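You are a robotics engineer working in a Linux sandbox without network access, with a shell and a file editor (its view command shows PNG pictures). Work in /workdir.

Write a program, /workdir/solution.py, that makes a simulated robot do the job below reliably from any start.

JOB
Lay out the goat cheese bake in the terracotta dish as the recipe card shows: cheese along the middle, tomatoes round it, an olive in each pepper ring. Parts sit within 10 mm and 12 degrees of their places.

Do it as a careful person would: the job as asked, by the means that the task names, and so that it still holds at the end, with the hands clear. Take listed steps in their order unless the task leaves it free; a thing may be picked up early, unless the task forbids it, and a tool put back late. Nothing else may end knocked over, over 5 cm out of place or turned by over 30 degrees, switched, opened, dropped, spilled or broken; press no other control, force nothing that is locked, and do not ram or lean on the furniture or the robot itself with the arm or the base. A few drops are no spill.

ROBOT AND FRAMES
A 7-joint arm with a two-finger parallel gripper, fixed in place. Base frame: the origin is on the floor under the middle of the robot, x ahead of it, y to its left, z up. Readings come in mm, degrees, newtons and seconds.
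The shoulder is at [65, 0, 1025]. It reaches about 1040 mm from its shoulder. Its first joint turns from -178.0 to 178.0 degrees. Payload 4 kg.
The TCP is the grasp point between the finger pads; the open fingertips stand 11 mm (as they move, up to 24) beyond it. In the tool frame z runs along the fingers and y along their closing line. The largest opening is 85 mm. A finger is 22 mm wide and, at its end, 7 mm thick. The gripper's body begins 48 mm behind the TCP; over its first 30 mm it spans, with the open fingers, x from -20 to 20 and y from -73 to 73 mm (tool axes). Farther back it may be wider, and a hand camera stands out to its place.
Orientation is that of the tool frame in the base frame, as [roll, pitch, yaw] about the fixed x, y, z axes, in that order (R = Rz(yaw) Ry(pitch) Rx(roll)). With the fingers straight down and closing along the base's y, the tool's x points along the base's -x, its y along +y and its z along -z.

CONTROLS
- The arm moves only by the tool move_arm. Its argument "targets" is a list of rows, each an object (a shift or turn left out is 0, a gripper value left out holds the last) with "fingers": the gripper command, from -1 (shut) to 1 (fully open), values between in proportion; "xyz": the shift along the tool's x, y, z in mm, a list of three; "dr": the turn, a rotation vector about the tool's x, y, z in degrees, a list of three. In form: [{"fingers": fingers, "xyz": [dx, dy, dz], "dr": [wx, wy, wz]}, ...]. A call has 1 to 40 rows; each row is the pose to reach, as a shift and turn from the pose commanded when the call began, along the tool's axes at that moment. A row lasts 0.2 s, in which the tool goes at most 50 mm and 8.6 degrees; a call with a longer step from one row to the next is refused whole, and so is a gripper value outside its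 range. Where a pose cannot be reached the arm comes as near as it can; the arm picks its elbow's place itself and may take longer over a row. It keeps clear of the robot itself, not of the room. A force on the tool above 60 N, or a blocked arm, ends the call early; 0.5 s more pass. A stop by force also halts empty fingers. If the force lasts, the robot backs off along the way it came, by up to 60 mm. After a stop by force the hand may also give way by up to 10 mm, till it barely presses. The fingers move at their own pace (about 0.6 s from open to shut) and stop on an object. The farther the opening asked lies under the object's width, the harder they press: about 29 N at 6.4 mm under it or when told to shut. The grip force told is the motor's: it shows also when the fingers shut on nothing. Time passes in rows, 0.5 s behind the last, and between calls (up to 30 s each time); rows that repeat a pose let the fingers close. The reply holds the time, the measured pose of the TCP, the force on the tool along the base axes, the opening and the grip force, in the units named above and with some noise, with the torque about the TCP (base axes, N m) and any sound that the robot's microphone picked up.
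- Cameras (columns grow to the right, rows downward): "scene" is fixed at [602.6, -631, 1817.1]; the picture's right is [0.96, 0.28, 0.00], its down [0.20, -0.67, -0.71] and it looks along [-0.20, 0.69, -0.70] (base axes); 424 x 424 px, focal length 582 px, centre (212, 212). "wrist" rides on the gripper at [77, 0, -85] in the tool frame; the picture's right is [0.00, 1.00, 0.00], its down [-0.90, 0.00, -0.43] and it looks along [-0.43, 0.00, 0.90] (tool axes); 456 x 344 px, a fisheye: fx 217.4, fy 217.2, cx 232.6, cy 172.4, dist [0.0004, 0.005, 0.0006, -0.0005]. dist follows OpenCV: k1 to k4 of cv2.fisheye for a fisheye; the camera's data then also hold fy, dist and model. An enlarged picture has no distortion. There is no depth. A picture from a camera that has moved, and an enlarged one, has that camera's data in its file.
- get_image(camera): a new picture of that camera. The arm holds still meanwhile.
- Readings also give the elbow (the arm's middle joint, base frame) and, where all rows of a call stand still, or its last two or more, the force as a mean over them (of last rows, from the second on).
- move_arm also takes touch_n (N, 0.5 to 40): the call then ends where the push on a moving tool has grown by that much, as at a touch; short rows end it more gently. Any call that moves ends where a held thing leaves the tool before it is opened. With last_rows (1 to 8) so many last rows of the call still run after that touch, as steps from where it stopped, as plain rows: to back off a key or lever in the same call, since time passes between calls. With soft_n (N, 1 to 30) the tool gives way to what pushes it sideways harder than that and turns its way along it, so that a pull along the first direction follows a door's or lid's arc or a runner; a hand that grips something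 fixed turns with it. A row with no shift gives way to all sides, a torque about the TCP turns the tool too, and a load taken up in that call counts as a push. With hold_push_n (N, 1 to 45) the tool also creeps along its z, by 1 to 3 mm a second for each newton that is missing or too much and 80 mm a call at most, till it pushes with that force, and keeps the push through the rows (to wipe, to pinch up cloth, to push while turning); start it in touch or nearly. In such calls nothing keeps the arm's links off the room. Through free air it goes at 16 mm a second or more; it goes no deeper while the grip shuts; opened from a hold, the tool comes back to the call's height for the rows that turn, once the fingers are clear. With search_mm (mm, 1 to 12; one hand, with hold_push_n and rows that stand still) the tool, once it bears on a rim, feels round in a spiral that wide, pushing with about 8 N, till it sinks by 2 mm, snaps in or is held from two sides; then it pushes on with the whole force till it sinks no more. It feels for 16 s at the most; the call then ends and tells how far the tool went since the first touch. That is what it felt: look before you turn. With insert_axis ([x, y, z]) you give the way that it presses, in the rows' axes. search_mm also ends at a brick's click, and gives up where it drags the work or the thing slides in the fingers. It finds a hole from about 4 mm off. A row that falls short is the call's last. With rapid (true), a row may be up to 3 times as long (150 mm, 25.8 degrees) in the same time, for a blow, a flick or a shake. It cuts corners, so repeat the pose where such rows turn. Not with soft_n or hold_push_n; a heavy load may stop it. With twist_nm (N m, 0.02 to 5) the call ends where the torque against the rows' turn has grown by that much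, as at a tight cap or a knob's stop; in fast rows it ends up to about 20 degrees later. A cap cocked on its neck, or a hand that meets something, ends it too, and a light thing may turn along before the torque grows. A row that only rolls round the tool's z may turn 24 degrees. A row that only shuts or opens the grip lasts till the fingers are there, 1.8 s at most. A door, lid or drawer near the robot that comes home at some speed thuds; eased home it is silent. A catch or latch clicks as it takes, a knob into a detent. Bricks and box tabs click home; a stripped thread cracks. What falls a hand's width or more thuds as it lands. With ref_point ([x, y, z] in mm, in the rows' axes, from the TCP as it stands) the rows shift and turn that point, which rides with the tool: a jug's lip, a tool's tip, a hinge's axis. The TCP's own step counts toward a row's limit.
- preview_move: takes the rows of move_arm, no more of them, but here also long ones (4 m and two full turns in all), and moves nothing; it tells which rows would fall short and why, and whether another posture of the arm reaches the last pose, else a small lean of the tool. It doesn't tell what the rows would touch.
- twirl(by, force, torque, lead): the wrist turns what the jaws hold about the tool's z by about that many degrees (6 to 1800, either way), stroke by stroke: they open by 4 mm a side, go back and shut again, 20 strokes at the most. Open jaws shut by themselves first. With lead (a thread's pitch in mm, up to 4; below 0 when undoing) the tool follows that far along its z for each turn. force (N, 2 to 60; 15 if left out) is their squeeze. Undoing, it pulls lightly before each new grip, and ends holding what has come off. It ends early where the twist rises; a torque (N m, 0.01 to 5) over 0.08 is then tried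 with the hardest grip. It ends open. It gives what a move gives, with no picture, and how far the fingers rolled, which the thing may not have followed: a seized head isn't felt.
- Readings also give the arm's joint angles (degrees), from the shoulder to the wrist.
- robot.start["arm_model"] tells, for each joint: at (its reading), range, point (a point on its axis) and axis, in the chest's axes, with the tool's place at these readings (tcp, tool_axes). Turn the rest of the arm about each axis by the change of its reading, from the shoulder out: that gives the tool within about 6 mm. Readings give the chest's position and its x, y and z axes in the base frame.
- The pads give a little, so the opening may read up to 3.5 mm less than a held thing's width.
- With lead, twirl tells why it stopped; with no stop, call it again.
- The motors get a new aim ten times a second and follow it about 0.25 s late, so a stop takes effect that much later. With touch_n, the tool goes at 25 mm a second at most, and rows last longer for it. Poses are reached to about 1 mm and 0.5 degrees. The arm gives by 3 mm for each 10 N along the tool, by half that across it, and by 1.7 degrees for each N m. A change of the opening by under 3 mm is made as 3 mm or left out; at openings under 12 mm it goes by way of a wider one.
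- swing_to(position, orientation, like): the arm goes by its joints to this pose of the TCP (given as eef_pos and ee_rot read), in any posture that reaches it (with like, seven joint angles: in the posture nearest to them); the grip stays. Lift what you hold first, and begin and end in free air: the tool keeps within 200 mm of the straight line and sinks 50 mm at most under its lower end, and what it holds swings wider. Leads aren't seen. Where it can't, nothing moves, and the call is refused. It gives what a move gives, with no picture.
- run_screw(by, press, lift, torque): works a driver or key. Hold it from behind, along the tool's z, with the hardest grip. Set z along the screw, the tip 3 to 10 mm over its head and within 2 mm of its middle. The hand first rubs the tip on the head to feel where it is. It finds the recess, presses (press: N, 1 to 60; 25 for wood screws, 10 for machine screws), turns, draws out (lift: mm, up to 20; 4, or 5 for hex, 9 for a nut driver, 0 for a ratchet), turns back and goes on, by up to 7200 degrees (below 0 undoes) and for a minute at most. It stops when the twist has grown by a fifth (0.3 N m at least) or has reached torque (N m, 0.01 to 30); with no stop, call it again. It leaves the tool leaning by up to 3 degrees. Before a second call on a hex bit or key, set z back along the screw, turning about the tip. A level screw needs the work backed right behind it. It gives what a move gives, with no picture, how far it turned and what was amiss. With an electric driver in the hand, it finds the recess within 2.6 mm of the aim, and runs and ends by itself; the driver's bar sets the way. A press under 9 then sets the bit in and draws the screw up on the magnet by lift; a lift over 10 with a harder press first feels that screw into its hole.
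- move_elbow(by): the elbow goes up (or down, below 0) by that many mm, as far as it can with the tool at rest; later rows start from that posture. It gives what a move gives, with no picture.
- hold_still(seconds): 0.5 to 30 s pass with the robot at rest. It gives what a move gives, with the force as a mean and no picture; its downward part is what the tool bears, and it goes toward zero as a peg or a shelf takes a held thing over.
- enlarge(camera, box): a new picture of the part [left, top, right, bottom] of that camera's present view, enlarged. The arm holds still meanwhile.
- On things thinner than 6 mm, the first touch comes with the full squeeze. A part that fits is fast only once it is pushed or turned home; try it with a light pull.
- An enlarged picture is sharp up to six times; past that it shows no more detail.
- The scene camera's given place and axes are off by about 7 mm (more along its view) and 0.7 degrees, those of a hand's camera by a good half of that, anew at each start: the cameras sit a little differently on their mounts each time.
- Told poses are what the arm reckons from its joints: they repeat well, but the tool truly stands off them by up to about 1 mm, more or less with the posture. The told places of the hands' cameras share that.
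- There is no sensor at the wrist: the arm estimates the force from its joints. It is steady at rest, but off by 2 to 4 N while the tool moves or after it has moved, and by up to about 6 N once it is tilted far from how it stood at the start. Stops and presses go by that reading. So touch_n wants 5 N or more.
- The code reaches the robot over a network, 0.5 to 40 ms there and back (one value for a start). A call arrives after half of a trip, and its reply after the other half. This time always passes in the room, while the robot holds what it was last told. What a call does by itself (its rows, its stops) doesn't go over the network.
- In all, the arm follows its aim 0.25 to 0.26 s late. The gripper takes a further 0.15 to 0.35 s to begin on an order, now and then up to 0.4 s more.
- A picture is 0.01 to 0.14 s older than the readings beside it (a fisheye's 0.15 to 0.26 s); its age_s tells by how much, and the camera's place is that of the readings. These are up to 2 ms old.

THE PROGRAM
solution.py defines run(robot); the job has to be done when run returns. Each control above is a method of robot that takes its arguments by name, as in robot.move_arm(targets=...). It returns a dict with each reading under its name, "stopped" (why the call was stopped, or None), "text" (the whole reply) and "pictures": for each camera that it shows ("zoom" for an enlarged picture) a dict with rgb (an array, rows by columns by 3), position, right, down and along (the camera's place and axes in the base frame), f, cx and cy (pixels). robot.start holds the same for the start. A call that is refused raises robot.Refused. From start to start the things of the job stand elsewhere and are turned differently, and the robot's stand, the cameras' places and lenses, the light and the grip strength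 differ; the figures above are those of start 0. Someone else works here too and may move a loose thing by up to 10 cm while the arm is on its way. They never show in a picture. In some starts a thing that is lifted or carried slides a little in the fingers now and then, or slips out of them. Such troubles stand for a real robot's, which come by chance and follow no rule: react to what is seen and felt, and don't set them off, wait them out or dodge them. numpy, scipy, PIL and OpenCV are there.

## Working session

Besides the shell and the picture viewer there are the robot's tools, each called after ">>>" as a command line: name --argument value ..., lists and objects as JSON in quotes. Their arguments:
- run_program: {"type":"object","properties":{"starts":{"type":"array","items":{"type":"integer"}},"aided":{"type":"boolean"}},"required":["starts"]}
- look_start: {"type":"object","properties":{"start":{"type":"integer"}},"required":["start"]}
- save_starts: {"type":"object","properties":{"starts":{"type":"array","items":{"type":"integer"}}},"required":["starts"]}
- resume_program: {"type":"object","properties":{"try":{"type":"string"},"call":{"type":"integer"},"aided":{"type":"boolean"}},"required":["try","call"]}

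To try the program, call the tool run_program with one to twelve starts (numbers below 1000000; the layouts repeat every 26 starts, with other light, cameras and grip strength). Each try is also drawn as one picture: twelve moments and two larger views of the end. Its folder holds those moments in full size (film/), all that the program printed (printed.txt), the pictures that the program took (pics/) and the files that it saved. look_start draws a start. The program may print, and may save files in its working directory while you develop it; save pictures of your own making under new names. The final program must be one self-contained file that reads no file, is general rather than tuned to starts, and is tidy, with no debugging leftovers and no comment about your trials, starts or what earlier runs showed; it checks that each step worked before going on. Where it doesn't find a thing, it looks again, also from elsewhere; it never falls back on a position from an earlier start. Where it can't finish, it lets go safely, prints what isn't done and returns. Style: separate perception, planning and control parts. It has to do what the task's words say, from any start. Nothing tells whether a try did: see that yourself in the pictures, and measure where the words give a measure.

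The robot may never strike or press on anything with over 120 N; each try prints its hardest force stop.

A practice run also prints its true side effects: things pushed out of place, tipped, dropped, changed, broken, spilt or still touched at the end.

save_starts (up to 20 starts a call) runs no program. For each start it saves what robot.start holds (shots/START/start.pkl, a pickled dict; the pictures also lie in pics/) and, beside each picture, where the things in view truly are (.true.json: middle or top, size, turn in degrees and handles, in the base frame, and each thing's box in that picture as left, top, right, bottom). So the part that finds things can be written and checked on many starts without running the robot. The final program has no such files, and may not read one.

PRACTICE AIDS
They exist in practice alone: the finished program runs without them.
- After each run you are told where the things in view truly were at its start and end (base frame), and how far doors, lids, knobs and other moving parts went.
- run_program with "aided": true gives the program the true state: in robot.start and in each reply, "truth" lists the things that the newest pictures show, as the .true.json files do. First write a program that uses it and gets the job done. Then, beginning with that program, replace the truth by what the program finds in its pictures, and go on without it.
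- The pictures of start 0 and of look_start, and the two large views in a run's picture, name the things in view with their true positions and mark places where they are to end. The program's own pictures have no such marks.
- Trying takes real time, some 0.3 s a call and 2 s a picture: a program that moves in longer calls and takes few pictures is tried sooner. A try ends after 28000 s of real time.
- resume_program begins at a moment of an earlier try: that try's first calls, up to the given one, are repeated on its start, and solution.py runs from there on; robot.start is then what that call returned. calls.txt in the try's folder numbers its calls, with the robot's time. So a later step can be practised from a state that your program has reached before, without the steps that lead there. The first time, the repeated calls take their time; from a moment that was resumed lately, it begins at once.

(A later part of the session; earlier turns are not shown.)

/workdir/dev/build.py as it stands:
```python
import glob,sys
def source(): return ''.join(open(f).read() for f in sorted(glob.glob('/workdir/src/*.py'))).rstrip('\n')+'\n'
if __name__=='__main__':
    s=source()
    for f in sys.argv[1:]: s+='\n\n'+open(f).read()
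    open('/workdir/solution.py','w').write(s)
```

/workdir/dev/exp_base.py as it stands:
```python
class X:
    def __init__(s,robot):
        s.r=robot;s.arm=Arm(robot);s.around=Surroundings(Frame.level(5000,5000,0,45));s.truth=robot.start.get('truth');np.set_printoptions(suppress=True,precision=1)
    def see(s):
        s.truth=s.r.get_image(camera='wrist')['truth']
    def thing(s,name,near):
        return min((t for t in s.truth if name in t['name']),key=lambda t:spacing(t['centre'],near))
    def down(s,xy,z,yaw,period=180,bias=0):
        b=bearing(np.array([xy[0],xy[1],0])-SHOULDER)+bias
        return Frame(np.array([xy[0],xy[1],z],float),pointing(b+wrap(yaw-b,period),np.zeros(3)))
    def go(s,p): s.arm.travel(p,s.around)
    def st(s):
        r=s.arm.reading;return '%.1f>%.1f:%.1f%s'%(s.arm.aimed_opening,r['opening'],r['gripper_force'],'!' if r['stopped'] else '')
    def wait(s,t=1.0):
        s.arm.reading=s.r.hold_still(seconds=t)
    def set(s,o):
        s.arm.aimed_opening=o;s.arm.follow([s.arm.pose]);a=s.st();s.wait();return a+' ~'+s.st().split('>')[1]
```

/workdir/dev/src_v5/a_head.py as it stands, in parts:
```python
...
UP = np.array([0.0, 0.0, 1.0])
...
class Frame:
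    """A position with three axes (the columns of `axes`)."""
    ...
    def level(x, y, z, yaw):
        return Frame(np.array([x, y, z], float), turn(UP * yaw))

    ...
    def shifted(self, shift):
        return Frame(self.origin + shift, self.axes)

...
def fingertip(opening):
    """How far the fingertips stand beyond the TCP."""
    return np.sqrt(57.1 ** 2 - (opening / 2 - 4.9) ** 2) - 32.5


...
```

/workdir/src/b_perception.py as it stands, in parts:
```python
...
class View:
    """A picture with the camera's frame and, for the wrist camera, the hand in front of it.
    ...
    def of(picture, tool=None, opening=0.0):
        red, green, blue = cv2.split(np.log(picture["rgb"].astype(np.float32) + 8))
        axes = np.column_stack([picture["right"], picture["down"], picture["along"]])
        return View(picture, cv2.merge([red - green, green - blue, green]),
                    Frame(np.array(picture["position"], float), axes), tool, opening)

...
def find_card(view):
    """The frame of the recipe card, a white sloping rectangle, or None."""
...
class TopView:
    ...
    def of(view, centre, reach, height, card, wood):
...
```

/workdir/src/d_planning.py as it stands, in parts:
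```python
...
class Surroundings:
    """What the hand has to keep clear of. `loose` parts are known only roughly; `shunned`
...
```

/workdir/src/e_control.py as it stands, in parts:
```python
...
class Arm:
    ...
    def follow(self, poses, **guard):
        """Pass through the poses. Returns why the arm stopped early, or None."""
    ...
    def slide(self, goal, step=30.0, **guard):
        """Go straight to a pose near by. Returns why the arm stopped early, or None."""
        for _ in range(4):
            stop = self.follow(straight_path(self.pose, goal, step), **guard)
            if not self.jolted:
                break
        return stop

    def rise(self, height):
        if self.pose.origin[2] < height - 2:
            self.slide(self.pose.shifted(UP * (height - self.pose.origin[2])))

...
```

>>> run_program --starts '[52,17]' --aided true

```text
start 52: the program ran to its end; ended at 222 s after 183 calls; force stops 0; side effects: bake tomato broken; bake tomato broken; bake tomato broken; bake tomato broken; bake tomato broken; bake tomato broken; picture: runs/050_start52/film.png
truly, at the start (base frame, mm): terracotta dish middle [320.0, 467.0, 762.0], turned -2.0 degrees; plum tomato middle [-31.0, 642.0, 760.0], turned 48.0 degrees; plum tomato middle [33.0, 578.0, 760.0], turned 54.0 degrees; plum tomato middle [29.0, 702.0, 760.0], turned 51.0 degrees; plum tomato middle [93.0, 638.0, 760.0], turned 38.0 degrees; plum tomato middle [90.0, 762.0, 760.0], turned 40.0 degrees; plum tomato middle [153.0, 698.0, 760.0], turned 54.0 degrees; goat cheese round middle [662.0, 279.0, 750.0], turned 77.0 degrees; pepper ring middle [656.0, 55.0, 745.0], turned 20.0 degrees; black olive middle [571.0, 33.0, 748.0], turned -62.0 degrees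; goat cheese round middle [233.0, 198.0, 750.0], turned 47.0 degrees; pepper ring middle [300.0, 151.0, 745.0], turned -64.0 degrees; black olive middle [403.0, 34.0, 748.0], turned 169.0 degrees; goat cheese round middle [450.0, 93.0, 762.0], turned -122.0 degrees; pepper ring middle [400.0, 161.0, 757.0], turned -20.0 degrees; black olive middle [539.0, 345.0, 749.0], turned -11.0 degrees
truly, at the end (base frame, mm): terracotta dish middle [320.0, 467.0, 762.0], turned -2.0 degrees; plum tomato middle [-32.0, 641.0, 760.0], turned 46.0 degrees; plum tomato middle [32.0, 578.0, 760.0], turned 55.0 degrees; plum tomato middle [28.0, 703.0, 760.0], turned 52.0 degrees; plum tomato middle [85.0, 664.0, 760.0], turned 35.0 degrees; plum tomato middle [91.0, 760.0, 760.0], turned 42.0 degrees; plum tomato middle [154.0, 699.0, 760.0], turned 57.0 degrees; goat cheese round middle [662.0, 279.0, 750.0], turned 77.0 degrees; pepper ring middle [656.0, 55.0, 745.0], turned 20.0 degrees; black olive middle [571.0, 33.0, 748.0], turned -62.0 degrees; goat cheese round middle [233.0, 198.0, 750.0], turned 47.0 degrees; pepper ring middle [300.0, 151.0, 745.0], turned -64.0 degrees; black olive middle [403.0, 34.0, 748.0], turned 169.0 degrees; goat cheese round middle [450.0, 93.0, 762.0], turned -122.0 degrees; pepper ring middle [400.0, 161.0, 757.0], turned -20.0 degrees; black olive middle [539.0, 345.0, 749.0], turned -11.0 degrees

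start 17: the program ran to its end; ended at 182 s after 144 calls; force stops 0; side effects: bake tomato broken; bake tomato broken; bake tomato broken; bake tomato broken; bake tomato broken; bake tomato broken; picture: runs/050_start17/film.png
truly, at the start (base frame, mm): terracotta dish middle [309.0, 413.0, 762.0], turned -46.0 degrees; plum tomato middle [-16.0, 611.0, 760.0], turned 49.0 degrees; plum tomato middle [49.0, 548.0, 760.0], turned 55.0 degrees; plum tomato middle [44.0, 672.0, 760.0], turned 52.0 degrees; plum tomato middle [108.0, 609.0, 760.0], turned 39.0 degrees; plum tomato middle [103.0, 733.0, 760.0], turned 41.0 degrees; plum tomato middle [167.0, 670.0, 760.0], turned 55.0 degrees; goat cheese round middle [518.0, -55.0, 756.0], turned -35.0 degrees; pepper ring middle [317.0, 178.0, 745.0], turned 112.0 degrees; black olive middle [570.0, -21.0, 748.0], turned -36.0 degrees; goat cheese round middle [569.0, 149.0, 762.0], turned 139.0 degrees; pepper ring middle [416.0, 22.0, 745.0], turned 14.0 degrees; black olive middle [539.0, 75.0, 760.0], turned 161.0 degrees; goat cheese round middle [226.0, 253.0, 750.0], turned 7.0 degrees; pepper ring middle [672.0, 1.0, 745.0], turned -123.0 degrees; black olive middle [583.0, 335.0, 748.0], turned -1.0 degrees
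truly, at the end (base frame, mm): terracotta dish middle [309.0, 413.0, 762.0], turned -46.0 degrees; plum tomato middle [-17.0, 610.0, 760.0], turned 45.0 degrees; plum tomato middle [48.0, 548.0, 760.0], turned 53.0 degrees; plum tomato middle [44.0, 672.0, 760.0], turned 50.0 degrees; plum tomato middle [108.0, 610.0, 760.0], turned 38.0 degrees; plum tomato middle [102.0, 734.0, 760.0], turned 45.0 degrees; plum tomato middle [166.0, 671.0, 760.0], turned 54.0 degrees; goat cheese round middle [518.0, -55.0, 756.0], turned -35.0 degrees; pepper ring middle [317.0, 178.0, 745.0], turned 112.0 degrees; black olive middle [570.0, -21.0, 748.0], turned -36.0 degrees; goat cheese round middle [569.0, 149.0, 762.0], turned 139.0 degrees; pepper ring middle [416.0, 22.0, 745.0], turned 14.0 degrees; black olive middle [539.0, 75.0, 760.0], turned 161.0 degrees; goat cheese round middle [226.0, 253.0, 750.0], turned 7.0 degrees; pepper ring middle [672.0, 1.0, 745.0], turned -123.0 degrees; black olive middle [583.0, 335.0, 748.0], turned -1.0 degrees
```

```bash
cd /workdir; cat runs/050_start52/trace.txt; echo; cat runs/050_start17/trace.txt
```

```text
aim 33.3: 35.5:10(1.9) 35.5:11(1.3) 35.2:11(1.4) 35.5:10(1.9) 35.5:8(2.3) 35.2:10(1.3) 33.7:0!(2.1) BROKEN
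aim 34.0: 36.4:8(1.3) 35.5:17(1.1)>34.0:2!(1.3) BROKEN
aim 34.7: 36.7:7(1.2) 34.3:0!(2.6)>34.9:0(0.8) BROKEN
aim 33.3: 35.5:10(2.0) 35.5:7(2.1) 35.5:10(1.9) 32.5:6(2.4)>34.3:4!(0.5) 34.9:5(1.2) 34.3:4(1.2) 34.3:4(1.1) 34.3:4(1.2) 34.3:4(1.2) 34.0:7(1.2) 33.7:0!(1.8) BROKEN
aim 34.0: 36.0:8(1.4) 35.5:18(1.2)>36.0:6!(1.2) 35.2:7(1.2) 35.5:7(1.5) 35.5:5(1.2) 35.5:6(1.2) 35.5:5(1.2) 36.0:5(1.7) 35.5:7(1.4) 35.5:6(1.2) 31.6:29(1.3)>34.3:0!(0.8) BROKEN
aim 34.7: 36.4:5(1.2) 36.4:8(1.2) 36.0:4(1.2) 36.7:6(1.1) 36.0:7(1.4) 33.7:36(1.3)>34.9:0!(0.8) BROKEN

aim 33.3: 36.0:11(1.8) 35.7:11(2.1) 36.0:10(2.1) 35.7:12(2.2) 35.7:10(1.9) 36.0:8(2.0)>35.7:11(0.7) 35.7:10(1.8) 35.7:10(1.9) 35.1:12(1.2)>35.7:10(1.2) 35.7:10(1.9) 35.7:8(1.9) 33.9:38(1.2)>35.1:0!(1.0) 33.6:1(1.2) BROKEN
aim 34.0: 36.5:10(2.0) 36.5:7(1.9) 35.7:16(1.2)>44.1:0!(1.0) 34.5:1(1.3) BROKEN
aim 34.7: 42.3:3!(2.2)>36.8:7(0.7) 33.9:30(1.4)>36.8:0!(0.9) 34.8:0(1.1) BROKEN
aim 33.3: 31.9:32(1.6)>33.6:0!(0.8) BROKEN
aim 34.0: 36.5:7(1.1) 36.0:12(2.7) 35.1:16(1.2)>42.0:2!(1.0) 34.5:1(1.2) BROKEN
aim 34.7: 36.0:8(1.2)>36.5:7(0.7) 36.8:6(1.3) 32.5:28(1.3)>37.1:0!(0.9) 34.8:1(1.1) BROKEN
```

```bash
cd /workdir; cat > dev/exp24.py <<'E'
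import time
def run(robot):
    x=X(robot);arm=x.arm;arm.rise(1075);rng=np.random.default_rng()
    card=find_card(View.of(robot.start['pictures']['scene']));x.around=Surroundings(card)
    T=robot.start['truth'];log=open('trace.txt','w')
    items=[t for t in T if 'ring' in t['name'] and t['tilt']<3]
    def rows(o,moves,**kw):
        t0=arm.reading['clock'];arm.aimed_opening=o
        arm.reading=r=robot.move_arm(targets=[{'fingers':o/42.5-1,'xyz':[m,0,0]} for m in moves],**kw)
        return '%.2fs %.1f:%.1f%s'%(r['clock']-t0,r['opening'],r['gripper_force'],'!'*bool(r['stopped']))
    def hs():
        t0=arm.reading['clock'];arm.reading=r=robot.hold_still(seconds=.5)
        return '%.2fs %.1f:%.1f%s'%(r['clock']-t0,r['opening'],r['gripper_force'],'!'*bool(r['stopped']))
    for k,t in enumerate(items[:2]):
      try:
        w=41;low=2
        def at(t):
            return x.down(t['centre'],t['foot_top_z'][0]+low+fingertip(w),0,15)
        arm.aimed_opening=w+16;x.go(at(t).shifted(UP*60))
        x.see();t=x.thing(t['name'],t['centre']);p=at(t);x.go(p.shifted(UP*60))
        arm.slide(p,8);aim=(36.4,34.5)[k]
        for n in range(18):
            o=(85,57)[n%2];N=1+(n//2)%3
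            rows(o,[0]);arm.follow([p@Frame.level(-1.5,0,0,0)])
            print(aim,o,N,rows(aim,[3,0,3,0,3][:N]),'|',hs(),'|',hs(),'|',hs(),file=log,flush=True)
        rows(w+16,[0]);arm.slide(p.shifted(UP*60),20)
      except (Trouble,robot.Refused) as e: print(k,e,file=log,flush=True);arm.rise(860)
    arm.rise(900)
E
python3 dev/build.py dev/exp_base.py dev/exp24.py
```

```text
(no output)
```

>>> run_program --starts '[52]' --aided true

```text
start 52: the program ran to its end; ended at 277 s after 232 calls; force stops 0; side effects: none; picture: runs/051_start52/film.png
truly, at the start (base frame, mm): terracotta dish middle [320.0, 467.0, 762.0], turned -2.0 degrees; plum tomato middle [-31.0, 642.0, 760.0], turned 48.0 degrees; plum tomato middle [33.0, 578.0, 760.0], turned 54.0 degrees; plum tomato middle [29.0, 702.0, 760.0], turned 51.0 degrees; plum tomato middle [93.0, 638.0, 760.0], turned 38.0 degrees; plum tomato middle [90.0, 762.0, 760.0], turned 40.0 degrees; plum tomato middle [153.0, 698.0, 760.0], turned 54.0 degrees; goat cheese round middle [662.0, 279.0, 750.0], turned 77.0 degrees; pepper ring middle [656.0, 55.0, 745.0], turned 20.0 degrees; black olive middle [571.0, 33.0, 748.0], turned -62.0 degrees; goat cheese round middle [233.0, 198.0, 750.0], turned 47.0 degrees; pepper ring middle [300.0, 151.0, 745.0], turned -64.0 degrees; black olive middle [403.0, 34.0, 748.0], turned 169.0 degrees; goat cheese round middle [450.0, 93.0, 762.0], turned -122.0 degrees; pepper ring middle [400.0, 161.0, 757.0], turned -20.0 degrees; black olive middle [539.0, 345.0, 749.0], turned -11.0 degrees
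truly, at the end (base frame, mm): terracotta dish middle [320.0, 467.0, 762.0], turned -2.0 degrees; plum tomato middle [-31.0, 642.0, 760.0], turned 48.0 degrees; plum tomato middle [33.0, 578.0, 760.0], turned 54.0 degrees; plum tomato middle [29.0, 702.0, 760.0], turned 51.0 degrees; plum tomato middle [93.0, 638.0, 760.0], turned 38.0 degrees; plum tomato middle [90.0, 762.0, 760.0], turned 40.0 degrees; plum tomato middle [153.0, 698.0, 760.0], turned 54.0 degrees; goat cheese round middle [662.0, 279.0, 750.0], turned 77.0 degrees; pepper ring middle [660.0, 56.0, 745.0], turned 15.0 degrees; black olive middle [571.0, 33.0, 748.0], turned -62.0 degrees; goat cheese round middle [233.0, 198.0, 750.0], turned 47.0 degrees; pepper ring middle [303.0, 152.0, 745.0], turned -74.0 degrees; black olive middle [403.0, 34.0, 748.0], turned 169.0 degrees; goat cheese round middle [450.0, 93.0, 762.0], turned -122.0 degrees; pepper ring middle [400.0, 161.0, 757.0], turned -20.0 degrees; black olive middle [539.0, 345.0, 749.0], turned -11.0 degrees
```

```bash
cd /workdir; sort -k1,3 runs/051_start52/trace.txt
```

```text
34.5 57 1 1.20s 38.1:21.6 | 1.00s 38.1:21.7 | 1.10s 38.1:21.8 | 1.00s 38.1:21.7
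34.5 57 1 1.30s 37.6:19.4 | 1.00s 37.6:19.7 | 1.00s 37.6:19.6 | 1.10s 37.6:19.8
34.5 57 1 1.30s 38.1:25.0 | 1.00s 38.1:23.1 | 1.10s 38.1:24.0 | 1.00s 38.1:23.5
34.5 57 2 0.90s 38.1:22.5 | 1.00s 38.1:22.7 | 1.10s 38.1:21.8 | 1.00s 38.1:22.0
34.5 57 2 1.00s 37.6:21.0 | 1.00s 37.6:17.9 | 1.00s 37.6:17.9 | 1.10s 37.6:17.9
34.5 57 2 1.40s 38.1:20.6 | 1.00s 38.1:20.3 | 1.10s 38.1:19.9 | 1.00s 38.1:19.6
34.5 57 3 1.10s 37.6:18.0 | 1.00s 37.6:17.7 | 1.10s 37.6:17.9 | 1.00s 37.6:17.7
34.5 57 3 1.80s 38.1:19.9 | 1.00s 38.1:19.8 | 1.00s 38.1:20.2 | 1.10s 38.1:19.2
34.5 57 3 1.90s 38.1:19.9 | 1.00s 38.1:19.9 | 1.00s 38.1:19.8 | 1.10s 38.1:19.7
34.5 85 1 1.30s 38.1:21.7 | 1.10s 38.1:20.1 | 1.00s 38.1:19.8 | 1.00s 38.1:20.1
34.5 85 1 1.30s 38.1:24.4 | 1.00s 38.1:18.9 | 1.00s 38.1:19.4 | 1.10s 38.1:19.2
34.5 85 1 1.30s 38.1:26.0 | 1.00s 38.1:22.4 | 1.00s 38.1:22.5 | 1.10s 38.1:22.4
34.5 85 2 1.40s 38.1:24.7 | 1.00s 38.1:18.8 | 1.10s 38.1:17.9 | 1.00s 38.1:18.8
34.5 85 2 1.50s 37.6:21.0 | 1.00s 37.6:20.7 | 1.00s 37.6:21.0 | 1.10s 37.6:21.0
34.5 85 2 1.60s 38.4:21.0 | 1.00s 38.4:19.5 | 1.10s 38.4:20.3 | 1.00s 38.4:19.4
34.5 85 3 1.10s 38.1:24.6 | 1.00s 38.1:22.0 | 1.10s 38.1:22.0 | 1.00s 38.1:22.4
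34.5 85 3 1.20s 37.2:22.6 | 1.00s 37.6:18.5 | 1.10s 37.6:17.9 | 1.00s 37.6:17.9
34.5 85 3 1.60s 38.1:20.1 | 1.10s 38.1:19.6 | 1.00s 38.1:19.7 | 1.00s 38.1:19.7
36.4 57 1 1.20s 37.2:15.9 | 1.10s 38.1:6.5 | 1.00s 38.1:6.3 | 1.00s 38.1:6.1
36.4 57 1 1.30s 37.6:4.2 | 1.00s 37.6:4.4 | 1.10s 37.6:3.9 | 1.00s 37.6:4.3
36.4 57 1 1.30s 38.1:12.7 | 1.00s 38.4:9.3 | 1.00s 38.4:9.9 | 1.10s 38.4:10.0
36.4 57 2 0.90s 38.1:8.9 | 1.00s 38.1:9.2 | 1.10s 38.1:8.6 | 1.00s 38.1:8.6
36.4 57 2 1.40s 37.2:14.6 | 1.10s 37.6:5.6 | 1.00s 37.6:5.6 | 1.00s 37.6:5.2
36.4 57 2 1.40s 37.6:5.1 | 1.00s 37.6:5.2 | 1.10s 37.6:5.4 | 1.00s 37.6:4.8
36.4 57 3 1.10s 37.6:3.8 | 1.10s 37.6:4.5 | 1.00s 37.6:4.0 | 1.00s 37.6:4.1
36.4 57 3 1.10s 38.1:8.8 | 1.00s 38.1:8.5 | 1.10s 38.1:8.7 | 1.00s 38.1:8.8
36.4 57 3 1.20s 36.4:33.4 | 1.00s 41.1:2.6 | 1.00s 37.6:5.1 | 1.10s 37.6:4.9
36.4 85 1 1.20s 38.1:9.3 | 1.10s 38.1:9.3 | 1.00s 38.1:8.7 | 1.00s 38.1:9.4
36.4 85 1 1.30s 36.7:14.5 | 1.00s 37.6:11.2 | 1.00s 37.2:1.4 | 1.10s 37.6:4.7
36.4 85 1 1.30s 38.4:11.8 | 1.00s 38.4:11.6 | 1.00s 38.4:11.7 | 1.10s 38.4:11.8
36.4 85 2 1.40s 36.0:33.9 | 1.00s 37.6:10.9 | 1.10s 38.8:0.1 | 1.00s 37.2:5.5
36.4 85 2 1.40s 38.1:6.2 | 1.10s 38.1:5.9 | 1.00s 38.1:5.8 | 1.00s 38.1:5.6
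36.4 85 2 1.50s 38.1:11.6 | 1.00s 38.4:9.6 | 1.00s 38.4:9.9 | 1.10s 38.4:9.2
36.4 85 3 1.60s 36.0:37.3 | 1.10s 37.6:4.6 | 1.00s 37.6:4.6 | 1.00s 37.6:4.4
36.4 85 3 1.60s 38.4:7.1 | 1.00s 38.4:6.7 | 1.10s 38.4:7.3 | 1.00s 38.4:7.3
36.4 85 3 1.70s 37.6:5.6 | 1.00s 37.6:5.3 | 1.00s 37.6:5.5 | 1.10s 37.6:5.8
```

```bash
cd /workdir; wc -l src/*.py; cat src/a_head.py; cat src/d_planning.py
```

```text
  173 src/a_head.py
  295 src/b_perception.py
  323 src/c_fitting.py
  338 src/d_planning.py
  160 src/e_control.py
  519 src/f_job.py
 1808 total
"""Lay out the goat cheese bake in the terracotta dish, as the recipe card shows.

Units are mm, degrees and newtons; positions are in the base frame unless noted.
The file has five parts: facts and geometry, perception, planning, control, the job.
"""
from contextlib import suppress
from dataclasses import dataclass, replace
from functools import cache, cached_property
from itertools import pairwise, product
from operator import itemgetter

import cv2
import numpy as np
from scipy import ndimage
from scipy.interpolate import CubicSpline
from scipy.spatial.transform import Rotation

# ======================================================================================
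# Facts and geometry
# ======================================================================================

CHEESE, TOMATO, RING, OLIVE = "cheese round", "tomato", "pepper ring", "olive"
SIZE = {CHEESE: (48.0, 48.0, 20.0), TOMATO: (63.0, 38.5, 33.0),
        RING: (41.0, 41.0, 10.0), OLIVE: (23.0, 17.6, 17.2)}
ROUND = (CHEESE, RING)
SYMMETRY = {CHEESE: 15, RING: 15, TOMATO: 360, OLIVE: 180}  # turns that leave a part as it was

TABLE_Z = 740.0
TRAY_Z = TABLE_Z + 4
BOARD_Z = TABLE_Z + 12
SAUCE_Z = TABLE_Z + 11.3
CHEESE_TOP_Z = SAUCE_Z + SIZE[CHEESE][2]
RIM_Z = TABLE_Z + 43
DISH_RADII = np.array([169.8, 110.7])
BOARD_SIZE = np.array([270.0, 240.0])
CARD_WIDTH, CARD_LENGTH, CARD_SLOPE = 432.0, 305.0, np.radians(60)

SHOULDER = np.array([65.0, 0.0, 1025.0])
UP = np.array([0.0, 0.0, 1.0])


def wrap(angle, period=360.0):
    return (angle + period / 2) % period - period / 2


def heading(angle):
    return np.array([np.cos(np.radians(angle)), np.sin(np.radians(angle)), 0.0])


def bearing(vector):
    return np.degrees(np.arctan2(vector[1], vector[0]))


def unit(vectors):
    return vectors / (np.linalg.norm(vectors, axis=-1, keepdims=True) + 1e-12)


def turn(rotation_vector):
    return Rotation.from_rotvec(rotation_vector, degrees=True).as_matrix()


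def turn_vector(matrix):
    return Rotation.from_matrix(matrix).as_rotvec(degrees=True)


def tilt_to(direction):
    """The shortest turn that takes the vertical to this direction, as a rotation vector."""
    axis = np.cross(UP, direction)
    return unit(axis) * np.degrees(np.arctan2(np.linalg.norm(axis), direction[2]))


def spacing(a, b):
    """Distance between two points as seen from above."""
    return float(np.hypot(a[0] - b[0], a[1] - b[1]))


def grid(*axes):
    return np.stack(np.meshgrid(*axes, indexing="ij"), -1).reshape(-1, len(axes))


@dataclass(frozen=True, eq=False)
class Frame:
    """A position with three axes (the columns of `axes`)."""
    origin: np.ndarray
    axes: np.ndarray

    @staticmethod
    def level(x, y, z, yaw):
        return Frame(np.array([x, y, z], float), turn(UP * yaw))

    @property
    def yaw(self):
        return bearing(self.axes[:, 0])

    @property
    def tilt(self):
        return np.degrees(np.arccos(min(1.0, abs(self.axes[2, 2]))))

    def outer(self, points):
        return np.asarray(points, float) @ self.axes.T + self.origin

    def inner(self, points):
        return (np.asarray(points, float) - self.origin) @ self.axes

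    def shifted(self, shift):
        return Frame(self.origin + shift, self.axes)

    def inverse(self):
        return Frame(-self.origin @ self.axes, self.axes.T)

    def __matmul__(self, other):
        return Frame(self.outer(other.origin), self.axes @ other.axes)


@dataclass(frozen=True, eq=False)
class Part:
    """A piece of food. Its frame lies in its middle, x towards a tomato's wide end."""
    kind: str
    frame: Frame
    score: float = 0.0

    @property
    def centre(self):
        return self.frame.origin

    @property
    def foot(self):
        """The height of its lowest point."""
        half, rise = np.array(SIZE[self.kind]) / 2, self.frame.axes[2]
        if self.kind in ROUND:
            return self.centre[2] - half[0] * np.hypot(*rise[:2]) - half[2] * abs(rise[2])
        return self.centre[2] - np.linalg.norm(half * rise)

    @property
    def on_edge(self):
        return self.kind in ROUND and self.frame.tilt > 50

    @property
    def underside(self):
        return np.r_[self.centre[:2], self.foot]


def fingertip(opening):
    """How far the fingertips stand beyond the TCP."""
    return np.sqrt(57.1 ** 2 - (opening / 2 - 4.9) ** 2) - 32.5


def finger_thickness(behind_tip):
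    return np.interp(behind_tip, [5, 7, 9, 14, 20, 35, 50], [7, 10.5, 12, 13.3, 14, 20, 32])


def card_distance(card, points):
    """Distance to the recipe card and its stand. The card's frame lies in the middle of
    its foot, x pointing to its back."""
    back, across, up = np.moveaxis(card.inner(points), -1, 0)
    return np.maximum.reduce([np.abs(across) - CARD_WIDTH / 2,
                              up * np.cos(CARD_SLOPE) - back * np.sin(CARD_SLOPE),
                              up - CARD_LENGTH * np.sin(CARD_SLOPE)])


def board_distance(board, points):
    """Distance from the cutting board's outline as seen from above, below 0 inside."""
    beyond = np.abs(board.inner(points)[..., :2]) - BOARD_SIZE / 2
    return np.linalg.norm(np.maximum(beyond, 0), axis=-1) + np.minimum(beyond.max(-1), 0)


def rim_distance(dish, points):
    """Distance from the dish's outline as seen from above, below 0 inside."""
    scaled = dish.inner(points)[..., :2] / DISH_RADII + 1e-9
    size = np.linalg.norm(scaled, axis=-1)
    return (size - 1) * size / np.linalg.norm(scaled / DISH_RADII, axis=-1)


# ======================================================================================
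# Planning
# ======================================================================================

@dataclass(frozen=True)
class Place:
    """Where the recipe wants a part, in the dish's frame, and the place that it lies on."""
    kind: str
    x: float
    y: float
    yaw: float = 0.0
    on: "Place" = None

    @property
    def frame(self):
        floor = CHEESE_TOP_Z if self.on else SAUCE_Z
        return Frame.level(self.x, self.y, floor - TABLE_Z + SIZE[self.kind][2] / 2, self.yaw)

    @property
    def stack(self):
        """This place and those under it."""
        return [self] + (self.on.stack if self.on else [])

    def error(self, frame):
        """How far a part with this frame in the dish is off: in mm and in degrees."""
        twist = 0 if self.kind in ROUND else wrap(frame.yaw - self.yaw, 180)
        return np.linalg.norm(frame.origin - self.frame.origin), max(abs(twist), frame.tilt)

    def __str__(self):
        return f"{self.kind} at ({self.x:.0f}, {self.y:.0f}) in the dish"


def recipe():
    """The card's steps in their order: cheese, tomatoes on either side, rings, olives."""
    cheeses = [Place(CHEESE, x, 0) for x in (-60, 0, 60)]
    tomatoes = [Place(TOMATO, x, side * y, side * yaw) for side in (1, -1)
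                for x, y, yaw in ((-74, 51, 16.5), (74, 51, -16.5), (0, 61, 0))]
    rings = [Place(RING, cheese.x, 0, on=cheese) for cheese in cheeses]
    olives = [Place(OLIVE, ring.x, 0, on=ring) for ring in rings]
    return cheeses + tomatoes + rings + olives


class Trouble(Exception):
    """A step did not work out."""


WRIST_BACK = 309.5
LEAST_STRETCH, MOST_STRETCH, MOST_TWIST = 280.0, 722.0, 138.0
WIDE_OPEN = 85.0
APPROACH = 55.0
CARRY_Z = RIM_Z + 20
VIEW_DISTANCE = {CHEESE: 240.0, TOMATO: 240.0, RING: 240.0, OLIVE: 175.0}
BERTH = {CHEESE: 2.0, RING: 0.0}  # extra room that the fingers leave beside a round part
FINGERS_DOWN = np.diag([1.0, -1.0, -1.0])


def pointing(yaw, lean):
    """Tool axes: fingers down at this yaw, then leaned by this rotation vector."""
    return turn(lean) @ turn(UP * yaw) @ FINGERS_DOWN


def yaw_and_lean(axes):
    lean = tilt_to(-axes[:, 2])
    return bearing(turn(-lean) @ axes[:, 0]), lean


def wrist(tool):
    """The wrist as seen from the shoulder."""
    return tool.outer([0, 0, -WRIST_BACK]) - SHOULDER


def twist(tool):
    """About how far the last joint is turned for this pose."""
    return wrap(yaw_and_lean(tool.axes)[0] - bearing(wrist(tool)))


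def reach_margin(tool):
    stretch = np.linalg.norm(wrist(tool))
    return min(stretch - LEAST_STRETCH, MOST_STRETCH - stretch)


def backed(tool, distance):
    return tool.shifted(-distance * tool.axes[:, 2])


@cache
def hand_points(opening):
    """Points on the fingers, the gripper's body and the camera, in the tool frame."""
    tip = fingertip(opening)
    fingers = [(x, side * (opening / 2 + share * finger_thickness(behind)), tip - behind)
               for behind, x, side, share in grid([0, 2.5, 5, 7, 9, 14, 20, 27, 35, 50],
                                                  [-11, -5.5, 0, 5.5, 11], [-1, 1], [0, 1])]
    return np.r_[fingers, grid([-20, 20], np.linspace(-73, 73, 7), [-48, -78]),
                 grid([55, 110], [-30, 0, 30], [-65, -160]), 50 * SPOKES[::4] - 180 * UP]


@dataclass(frozen=True, eq=False)
class Surroundings:
    """What the hand has to keep clear of. `loose` parts are known only roughly; `shunned`
    are tool poses in which a grip has failed."""
    card: Frame
    dish: Frame = None
    board: Frame = None
    placed: tuple = ()
    loose: tuple = ()
    shunned: tuple = ()

    def card_room(self, tool):
        return card_distance(self.card, tool.outer(hand_points(WIDE_OPEN))).min()

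    def room(self, points):
        """The least distance of these points from anything. Heights are known well, so
        room above a flat top counts fourfold."""
        def above(level):
            return 4 * (points[:, 2] - level)

        rim = rim_distance(self.dish, points)
        wall = np.interp(points[:, 2], [SAUCE_Z, RIM_Z], [-10, -5]) - rim
        gaps = [above(TABLE_Z), card_distance(self.card, points) - 12,
                np.maximum.reduce([rim, points[:, 2] - RIM_Z, np.minimum(wall, above(SAUCE_Z))])]
        if self.board:
            gaps.append(np.maximum(board_distance(self.board, points) - 1, above(BOARD_Z)))
        for part in self.placed + self.loose:
            local, half = part.frame.inner(points), np.array(SIZE[part.kind]) / 2
            if part in self.loose:
                half = np.array([half[0], half[0], half[2] + 4])
            if part.kind in ROUND:
                gap = np.maximum(np.hypot(*local.T[:2]) - half[0] - BERTH[part.kind],
                                 4 * (local[:, 2] - half[2]))
            else:
                radii = np.linalg.norm(local / half, 2.3, axis=1)
                gap = np.linalg.norm(local, axis=1) * (1 - 1 / radii)
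            gaps.append(np.maximum(gap, -2) if part in self.loose else gap)
        return np.min(gaps)

    def failures(self, tool):
        """How often a grip much like this one has failed."""
        return sum(np.linalg.norm(tool.origin - other.origin) < 4
                   and abs(tool.axes[:, 1] @ other.axes[:, 1]) > 0.95 for other in self.shunned)


@dataclass(frozen=True, eq=False)
class Grip:
    """A way to hold a part: the tool's frame in the part's frame, and the width held."""
    tool: Frame
    width: float
    cost: float


@dataclass(frozen=True, eq=False)
class Transfer:
    """A plan for one part: where and how wide the hand takes it and where it lets go."""
    part: Part = None
    grip: Grip = None
    pick: Frame = None
    put: Frame = None
    opening: float = 0.0
    cost: float = np.inf

    @property
    def result(self):
        return Part(self.part.kind, self.put @ self.grip.tool.inverse())

    @property
    def is_nudge(self):
        move = self.pick.inverse() @ self.put
        return np.linalg.norm(move.origin) < 14 and np.linalg.norm(turn_vector(move.axes)) < 35


# The choices for a grip, each with its cost: the closing line's angle to the part's long
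# axis, the fingertips' height above its underside, and its place across the pads.
HOLDS = {CHEESE: ({90: 0}, {5: 0, 9: 1, 13: 3}, {0: 0}),
         RING: ({90: 0}, {2: 0, 4: 1.5, 6: 4}, {0: 0}),
         TOMATO: ({90: 0, 270: 0}, {7: 0.5, 9: 0, 11: 1.5}, {0: 0}),
         OLIVE: ({90: 0}, {5.5: 0}, {0: 0, -5: 1.5, 5: 1.5})}
# By how much the closing line may slope on an oblong part, each with its cost.
ROLLS = {TOMATO: {0: 0, -10: 1, 10: 1, -20: 8, 20: 8},
         OLIVE: {0: 0, -10: 5, 10: 5, -20: 10, 20: 10}}
# Grips that free an olive from a tight spot, but may turn it.
SKEW_ANGLES = {angle: abs(angle - 90) / 15 for angle in range(0, 180, 15)}
# By how much the fingers may stand wider than a part as they come down, each with its cost.
GAPS = {kind: {16: 0, 8: 1.5} for kind in SIZE} | {TOMATO: {16: 0, 8: 1.5, 4: 6}}
RELEASE_GAP = 2.0
LEAST_ROOM = -4.0
DETOUR_COST = 6.0


@cache
def grips(kind, skew):
    """The ways to hold a part, the cheapest first."""
    length, breadth, height = SIZE[kind]
    angles, heights, sides = HOLDS[kind]
    angles = SKEW_ANGLES if skew and kind == OLIVE else angles
    rolls, pitches = ROLLS.get(kind, {0: 0}), range(-32, 33, 8)
    least_depth, firm_depth = (3.5, 7.5) if kind == TOMATO else (-2.5, 2.0)
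    found = []
    for angle, tips, aside, roll, pitch in product(angles, heights, sides, rolls, pitches):
        axes = turn(UP * (angle + 90)) @ FINGERS_DOWN @ turn([roll, 0, 0]) @ turn([0, pitch, 0])
        beyond_middle = (height / 2 - tips - 11 * abs(axes[2, 0])) / abs(axes[2, 2])
        if beyond_middle < least_depth:
            continue
        width = np.linalg.norm(heading(angle) * [length, breadth, 0])
        if kind not in ROUND:
            width *= np.sqrt(1 - (min(0, beyond_middle) / (height / 2)) ** 2)
        cost = angles[angle] + heights[tips] + sides[aside]
        cost += rolls[roll] + abs(pitch) / 8 + max(0, firm_depth - beyond_middle)
        tool = Frame(axes @ [aside, 0, beyond_middle - fingertip(width)], axes)
        found.append(Grip(tool, width, cost))
    return sorted(found, key=lambda grip: grip.cost)


def edge_grips(kind):
    """The ways to hold a round part that stands on its edge: across its whole width."""
    width = SIZE[kind][0]
    turns = [FINGERS_DOWN @ turn([0, pitch, 0]) for pitch in (70, -70, 90, -90, 50, -50)]
    return [Grip(Frame(axes @ [0, 0, 10 - fingertip(width)], axes), width, 0) for axes in turns]


def best_pose(kind, frame, grip, gap, around):
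    """The cost and the best tool pose for this grip on a part in this frame, with the
    fingers opening by a gap."""
    hand = np.r_[hand_points(grip.width), hand_points(grip.width + gap)]
    best = np.inf, None
    for yaw in range(0, 360, SYMMETRY[kind]):
        tool = frame @ Frame.level(0, 0, 0, yaw) @ grip.tool
        raised = tool.shifted(UP * (CARRY_Z - TABLE_Z))
        margin = min(reach_margin(pose) for pose in (tool, raised, backed(tool, APPROACH)))
        if margin < 0 or abs(twist(tool)) > MOST_TWIST:
            continue
        cost = (twist(tool) / 110) ** 2 + tool.tilt / 20 + max(0, 20 - margin) / 20
        cost += 8 * around.failures(tool)
        if cost < best[0]:
            room = around.room(tool.outer(hand))
            cost += max(0, 6 - room) ** 2 / 3 if room > LEAST_ROOM else np.inf
            best = min(best, (cost, tool), key=itemgetter(0))
    return best


def plan_transfer(part, goals, around, skew=False):
    """The best way to take a part to one of the goals: pairs of a frame and a cost.
    The plan's cost is infinite if there is no way."""
    plan = Transfer()
    for grip in edge_grips(part.kind) if part.on_edge else grips(part.kind, skew):
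        for gap, extra in GAPS[part.kind].items():
            if grip.cost + extra >= plan.cost:
                break
            pick_cost, pick = best_pose(part.kind, part.frame, grip, gap, around)
            for goal, goal_cost in goals:
                cost = grip.cost + extra + pick_cost + goal_cost
                if cost < plan.cost:
                    put_cost, put = best_pose(part.kind, goal, grip, RELEASE_GAP, around)
                    if cost + put_cost < plan.cost:
                        plan = Transfer(part, grip, pick, put, grip.width + gap, cost + put_cost)
    return plan


def resting_frames(part, spots):
    """The frames in which a part may be let go on these spots. One that stands on its edge
    is let go at a slant, from which it falls flat."""
    if part.on_edge:
        turns = [turn(45 * heading(side)) for side in range(0, 360, 45)]
    else:
        turns = [turn(UP * yaw) for yaw in range(0, SYMMETRY[part.kind], 45)]
    return [Frame(spot - UP * Part(part.kind, Frame(0 * UP, axes)).foot, axes)
            for spot in spots for axes in turns]


def plan_parking(part, spots, around):
    """The best way to lay a part on one of these free spots."""
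    stops = [(stop, 0) for stop in resting_frames(part, spots)]
    return plan_transfer(part, stops, around, skew=True)


def plan_detour(part, spots, goals, around):
    """The best way to lay a part on one of these free spots, so turned that it can be
    taken anew from there to a goal. The plan's cost covers both legs."""
    stops = [(stop, DETOUR_COST + plan_transfer(Part(part.kind, stop), goals, around).cost)
             for stop in resting_frames(part, spots)]
    return plan_transfer(part, sorted(stops, key=itemgetter(1)), around, skew=True)


def plan_view(seat, eye, target, around, turned=0, leaned=0, baseline=0):
    """Tool poses that put the camera, which sits at `seat` on the tool, at `eye` and a
    baseline to the side of it, with the target in view. The tool is twisted and leaned
    outward about as asked; a place out of reach is drawn in."""
    outward = heading(bearing(eye - SHOULDER))
    inward = outward * np.sign(450 - spacing(eye, SHOULDER))
    options = grid(np.arange(0, 400, 20), np.arange(-120, 121, 20), np.arange(-18, 25, 6), [1, -1])
    costs = np.abs(options[:, :3] - [0, turned, leaned]) @ [1 / 2, 1 / 15, 1 / 4]
    for pull, yaw, lean, side in options[np.argsort(costs, kind="stable")]:
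        axes = pointing(bearing(outward) + yaw, np.cross(outward, UP) * lean)
        first = Frame(eye + pull * inward - axes @ seat.origin, axes)
        poses = first, first.shifted(side * baseline * axes[:, 1])
        sights = [unit((tool @ seat).inner(target)) for tool in poses]
        if (all(reach_margin(tool) > 0 and abs(twist(tool)) < MOST_TWIST for tool in poses)
                and all(-0.5 < sight[1] < 0.1 and sight[2] > 0.8 for sight in sights)
                and all(tool.outer(hand_points(WIDE_OPEN))[:, 2].min() > CARRY_Z for tool in poses)
                and all(around.card_room(tool) > 30 for tool in poses)):
            return poses
    raise Trouble("no place to look from")


def straight_path(start, goal, step, turn_step=6.0):
    """Poses on the straight line from start to goal, a step apart at most."""
    move = start.inverse() @ goal
    rotation = turn_vector(move.axes)
    count = int(max(np.linalg.norm(move.origin) / step, np.linalg.norm(rotation) / turn_step)) + 1
    return [start @ Frame(share * move.origin, turn(share * rotation))
            for share in np.arange(1, count + 1) / count]


def plan_path(start, start_twist, goal, around, step):
    """Poses from start to goal, a step apart at most. The way bends where a straight one
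    would leave the arm's reach or come near the card."""
    (yaw, lean), (goal_yaw, goal_lean) = yaw_and_lean(start.axes), yaw_and_lean(goal.axes)
    swing = (bearing(wrist(goal)) + twist(goal)) - (bearing(wrist(start)) + start_twist)
    swing += wrap(goal_yaw - yaw - swing)
    distance = np.linalg.norm(goal.origin - start.origin)
    angle = abs(swing) + np.linalg.norm(goal_lean - lean)
    count = int(1.3 * max(distance / step, angle / 7.5)) + 1
    shares = np.arange(1, count + 1) / count
    shares -= 0.2 * np.sin(2 * np.pi * shares) / (2 * np.pi)

    def path(bend):
        for share in shares:
            point = start.origin + share * (goal.origin - start.origin)
            pull = np.clip(450 - spacing(point, SHOULDER), -distance / 4, distance / 4)
            point = point + heading(bearing(point - SHOULDER)) * pull * bend * np.sin(np.pi * share)
            yield Frame(point, pointing(yaw + share * swing, lean + share * (goal_lean - lean)))

    def shortfall(poses):
        return max(max(0, -5 - reach_margin(pose), 25 - around.card_room(pose)) for pose in poses)

    poses = min((list(path(bend)) for bend in (0, 0.25, 0.5, 0.75, 1)), key=shortfall)
    legs = pairwise([start, *poses])
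    return [pose for leg in legs for pose in straight_path(*leg, 1.15 * step, 8)]
```

```bash
cd /workdir; cat src/e_control.py
```

```text
# ======================================================================================
# Control
# ======================================================================================

class Arm:
    """Moves the arm and the fingers, and checks that they did as asked."""
    HOLDING_FORCE = 1.0
    SQUEEZE = {CHEESE: 3.0, RING: 4.6, TOMATO: 6.6, OLIVE: 4.2}  # closing past the width, mm

    def __init__(self, robot):
        self.robot, self.reading = robot, robot.start
        self.aimed_opening = WIDE_OPEN

    @property
    def pose(self):
        return Frame(np.array(self.reading["eef_pos"], float),
                     Rotation.from_euler("xyz", self.reading["ee_rot"], degrees=True).as_matrix())

    @property
    def opening(self):
        return self.reading["opening"]

    @property
    def holding(self):
        return self.reading["gripper_force"] > self.HOLDING_FORCE

    @property
    def jolted(self):
        """Whether the last move ended early only because the held part gave a little."""
        return self.holding and "left the tool" in (self.reading["stopped"] or "")

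    def command(self, control, **arguments):
        try:
            self.reading = control(**arguments)
        except self.robot.Refused as refusal:
            raise Trouble(f"the robot refused: {refusal}") from refusal

    def follow(self, poses, **guard):
        """Pass through the poses. Returns why the arm stopped early, or None."""
        aimed = self.pose
        poses = list(poses)
        while poses:
            batch, poses = poses[:20], poses[20:]
            steps = [aimed.inverse() @ pose for pose in batch + batch[-1:] * (0 if poses else 2)]
            self.command(self.robot.move_arm, targets=[
                {"xyz": step.origin.tolist(), "dr": turn_vector(step.axes).tolist(),
                 "fingers": self.aimed_opening / 42.5 - 1} for step in steps], **guard)
            if self.reading["stopped"]:
                return self.reading["stopped"]
            aimed = batch[-1]
        return None

    def slide(self, goal, step=30.0, **guard):
        """Go straight to a pose near by. Returns why the arm stopped early, or None."""
        for _ in range(4):
            stop = self.follow(straight_path(self.pose, goal, step), **guard)
            if not self.jolted:
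                break
        return stop

    def rise(self, height):
        if self.pose.origin[2] < height - 2:
            self.slide(self.pose.shifted(UP * (height - self.pose.origin[2])))

    def head_for(self, goal, around, step):
        last_joint = self.reading["joint angles"][6]
        now = last_joint + wrap(twist(self.pose) - last_joint)
        stop = self.follow(plan_path(self.pose, now, goal, around, step))
        if stop and not self.jolted:
            raise Trouble(f"stopped on the way: {stop}")

    def travel(self, goal, around, step=40.0):
        """Go to a pose through free air, never lower than the lower end."""
        for _ in range(5):
            self.head_for(goal, around, step)
            self.turn_shoulder_back(around)
            self.raise_elbow()
            miss = self.pose.inverse() @ goal
            if np.linalg.norm(miss.origin) < 5 and np.linalg.norm(turn_vector(miss.axes)) < 2:
                return
        raise Trouble("the arm did not get there")

    def turn_shoulder_back(self, around):
        """When the elbow passes over the shoulder, the first joint may spin half round and
        would then soon meet its end. Swing it back, high above everything."""
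        side = bearing(wrist(self.pose))
        elbow_ahead = (np.array(self.reading["elbow"]) - SHOULDER) @ heading(side)
        if elbow_ahead < 80 or self.reading["joint angles"][1] > 0:
            return
        self.rise(CARRY_Z + 100)
        aloft = Frame(SHOULDER + 430 * heading(side) + 75 * UP, pointing(side, 0 * UP))
        self.head_for(aloft, around, 30)
        if self.pose.origin[2] > SHOULDER[2] + 50:
            with suppress(Trouble):
                self.command(self.robot.swing_to, position=self.reading["eef_pos"],
                             orientation=self.reading["ee_rot"],
                             like=[float(side), 20, 0, 90, 0, 75, 0])

    def raise_elbow(self):
        """Bring the elbow back up if it has swung aside, where the arm is less exact."""
        line = unit(wrist(self.pose))
        elbow = np.array(self.reading["elbow"]) - SHOULDER
        elbow -= line * (elbow @ line)
        highest = np.linalg.norm(elbow) * np.hypot(*line[:2])
        if elbow[2] < 0.94 * highest:
            self.command(self.robot.move_elbow, by=float(highest - elbow[2]))

    def feel_to(self, goal, step):
        """Go straight to a pose, stopping at a touch. Returns how far short it ended."""
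        self.slide(goal, step, touch_n=7)
        return np.linalg.norm(goal.origin - self.pose.origin)

    def open_to(self, opening):
        """Set the fingers and wait till they have come to rest."""
        self.aimed_opening = float(np.clip(opening, 0, WIDE_OPEN))
        self.follow([self.pose])
        self.command(self.robot.hold_still, seconds=0.5)

    def grip(self, kind, width):
        """Close in one stroke on a part of about this width, firmly but not so as to bruise
        it. Returns whether the fingers stopped on it."""
        self.open_to(width - self.SQUEEZE[kind])
        return self.holding and self.opening < width + 3

    def release(self):
        """Open just enough to free what is held, and draw the fingers back from it."""
        for _ in range(3):
            self.open_to(self.opening + RELEASE_GAP + 2.5)
            if not self.holding:
                break
        self.slide(backed(self.pose, 40), 15)


class Camera:
    """Takes pictures with the wrist camera."""

    def __init__(self, arm):
        self.arm = arm
        self.plain = View.of(arm.robot.start["pictures"]["wrist"])
        self.seat = arm.pose.inverse() @ self.plain.eye
        self.mount = Frame.level(0, 0, 0, 0)

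    def view(self, reply, name):
        as_told = View.of(reply["pictures"][name], self.arm.pose, self.arm.opening)
        return as_told.remounted(self.mount)

    def look(self):
        return self.view(self.arm.robot.get_image(camera="wrist"), "wrist")

    def zoom(self, target, radius):
        """An enlarged picture of what lies within a radius of the target."""
        now = replace(self.plain, eye=self.arm.pose @ self.seat)
        size = np.array(now.tones.shape[1::-1])
        angle = np.arctan(radius / np.linalg.norm(target - now.eye.origin))
        half = min(size.min() // 2 - 1, int(now.picture["f"] * angle))
        middle = np.clip(now.project(target), half, size - half).astype(int)
        box = np.r_[middle - half, middle + half].tolist()
        return self.view(self.arm.robot.enlarge(camera="wrist", box=box), "zoom")
```

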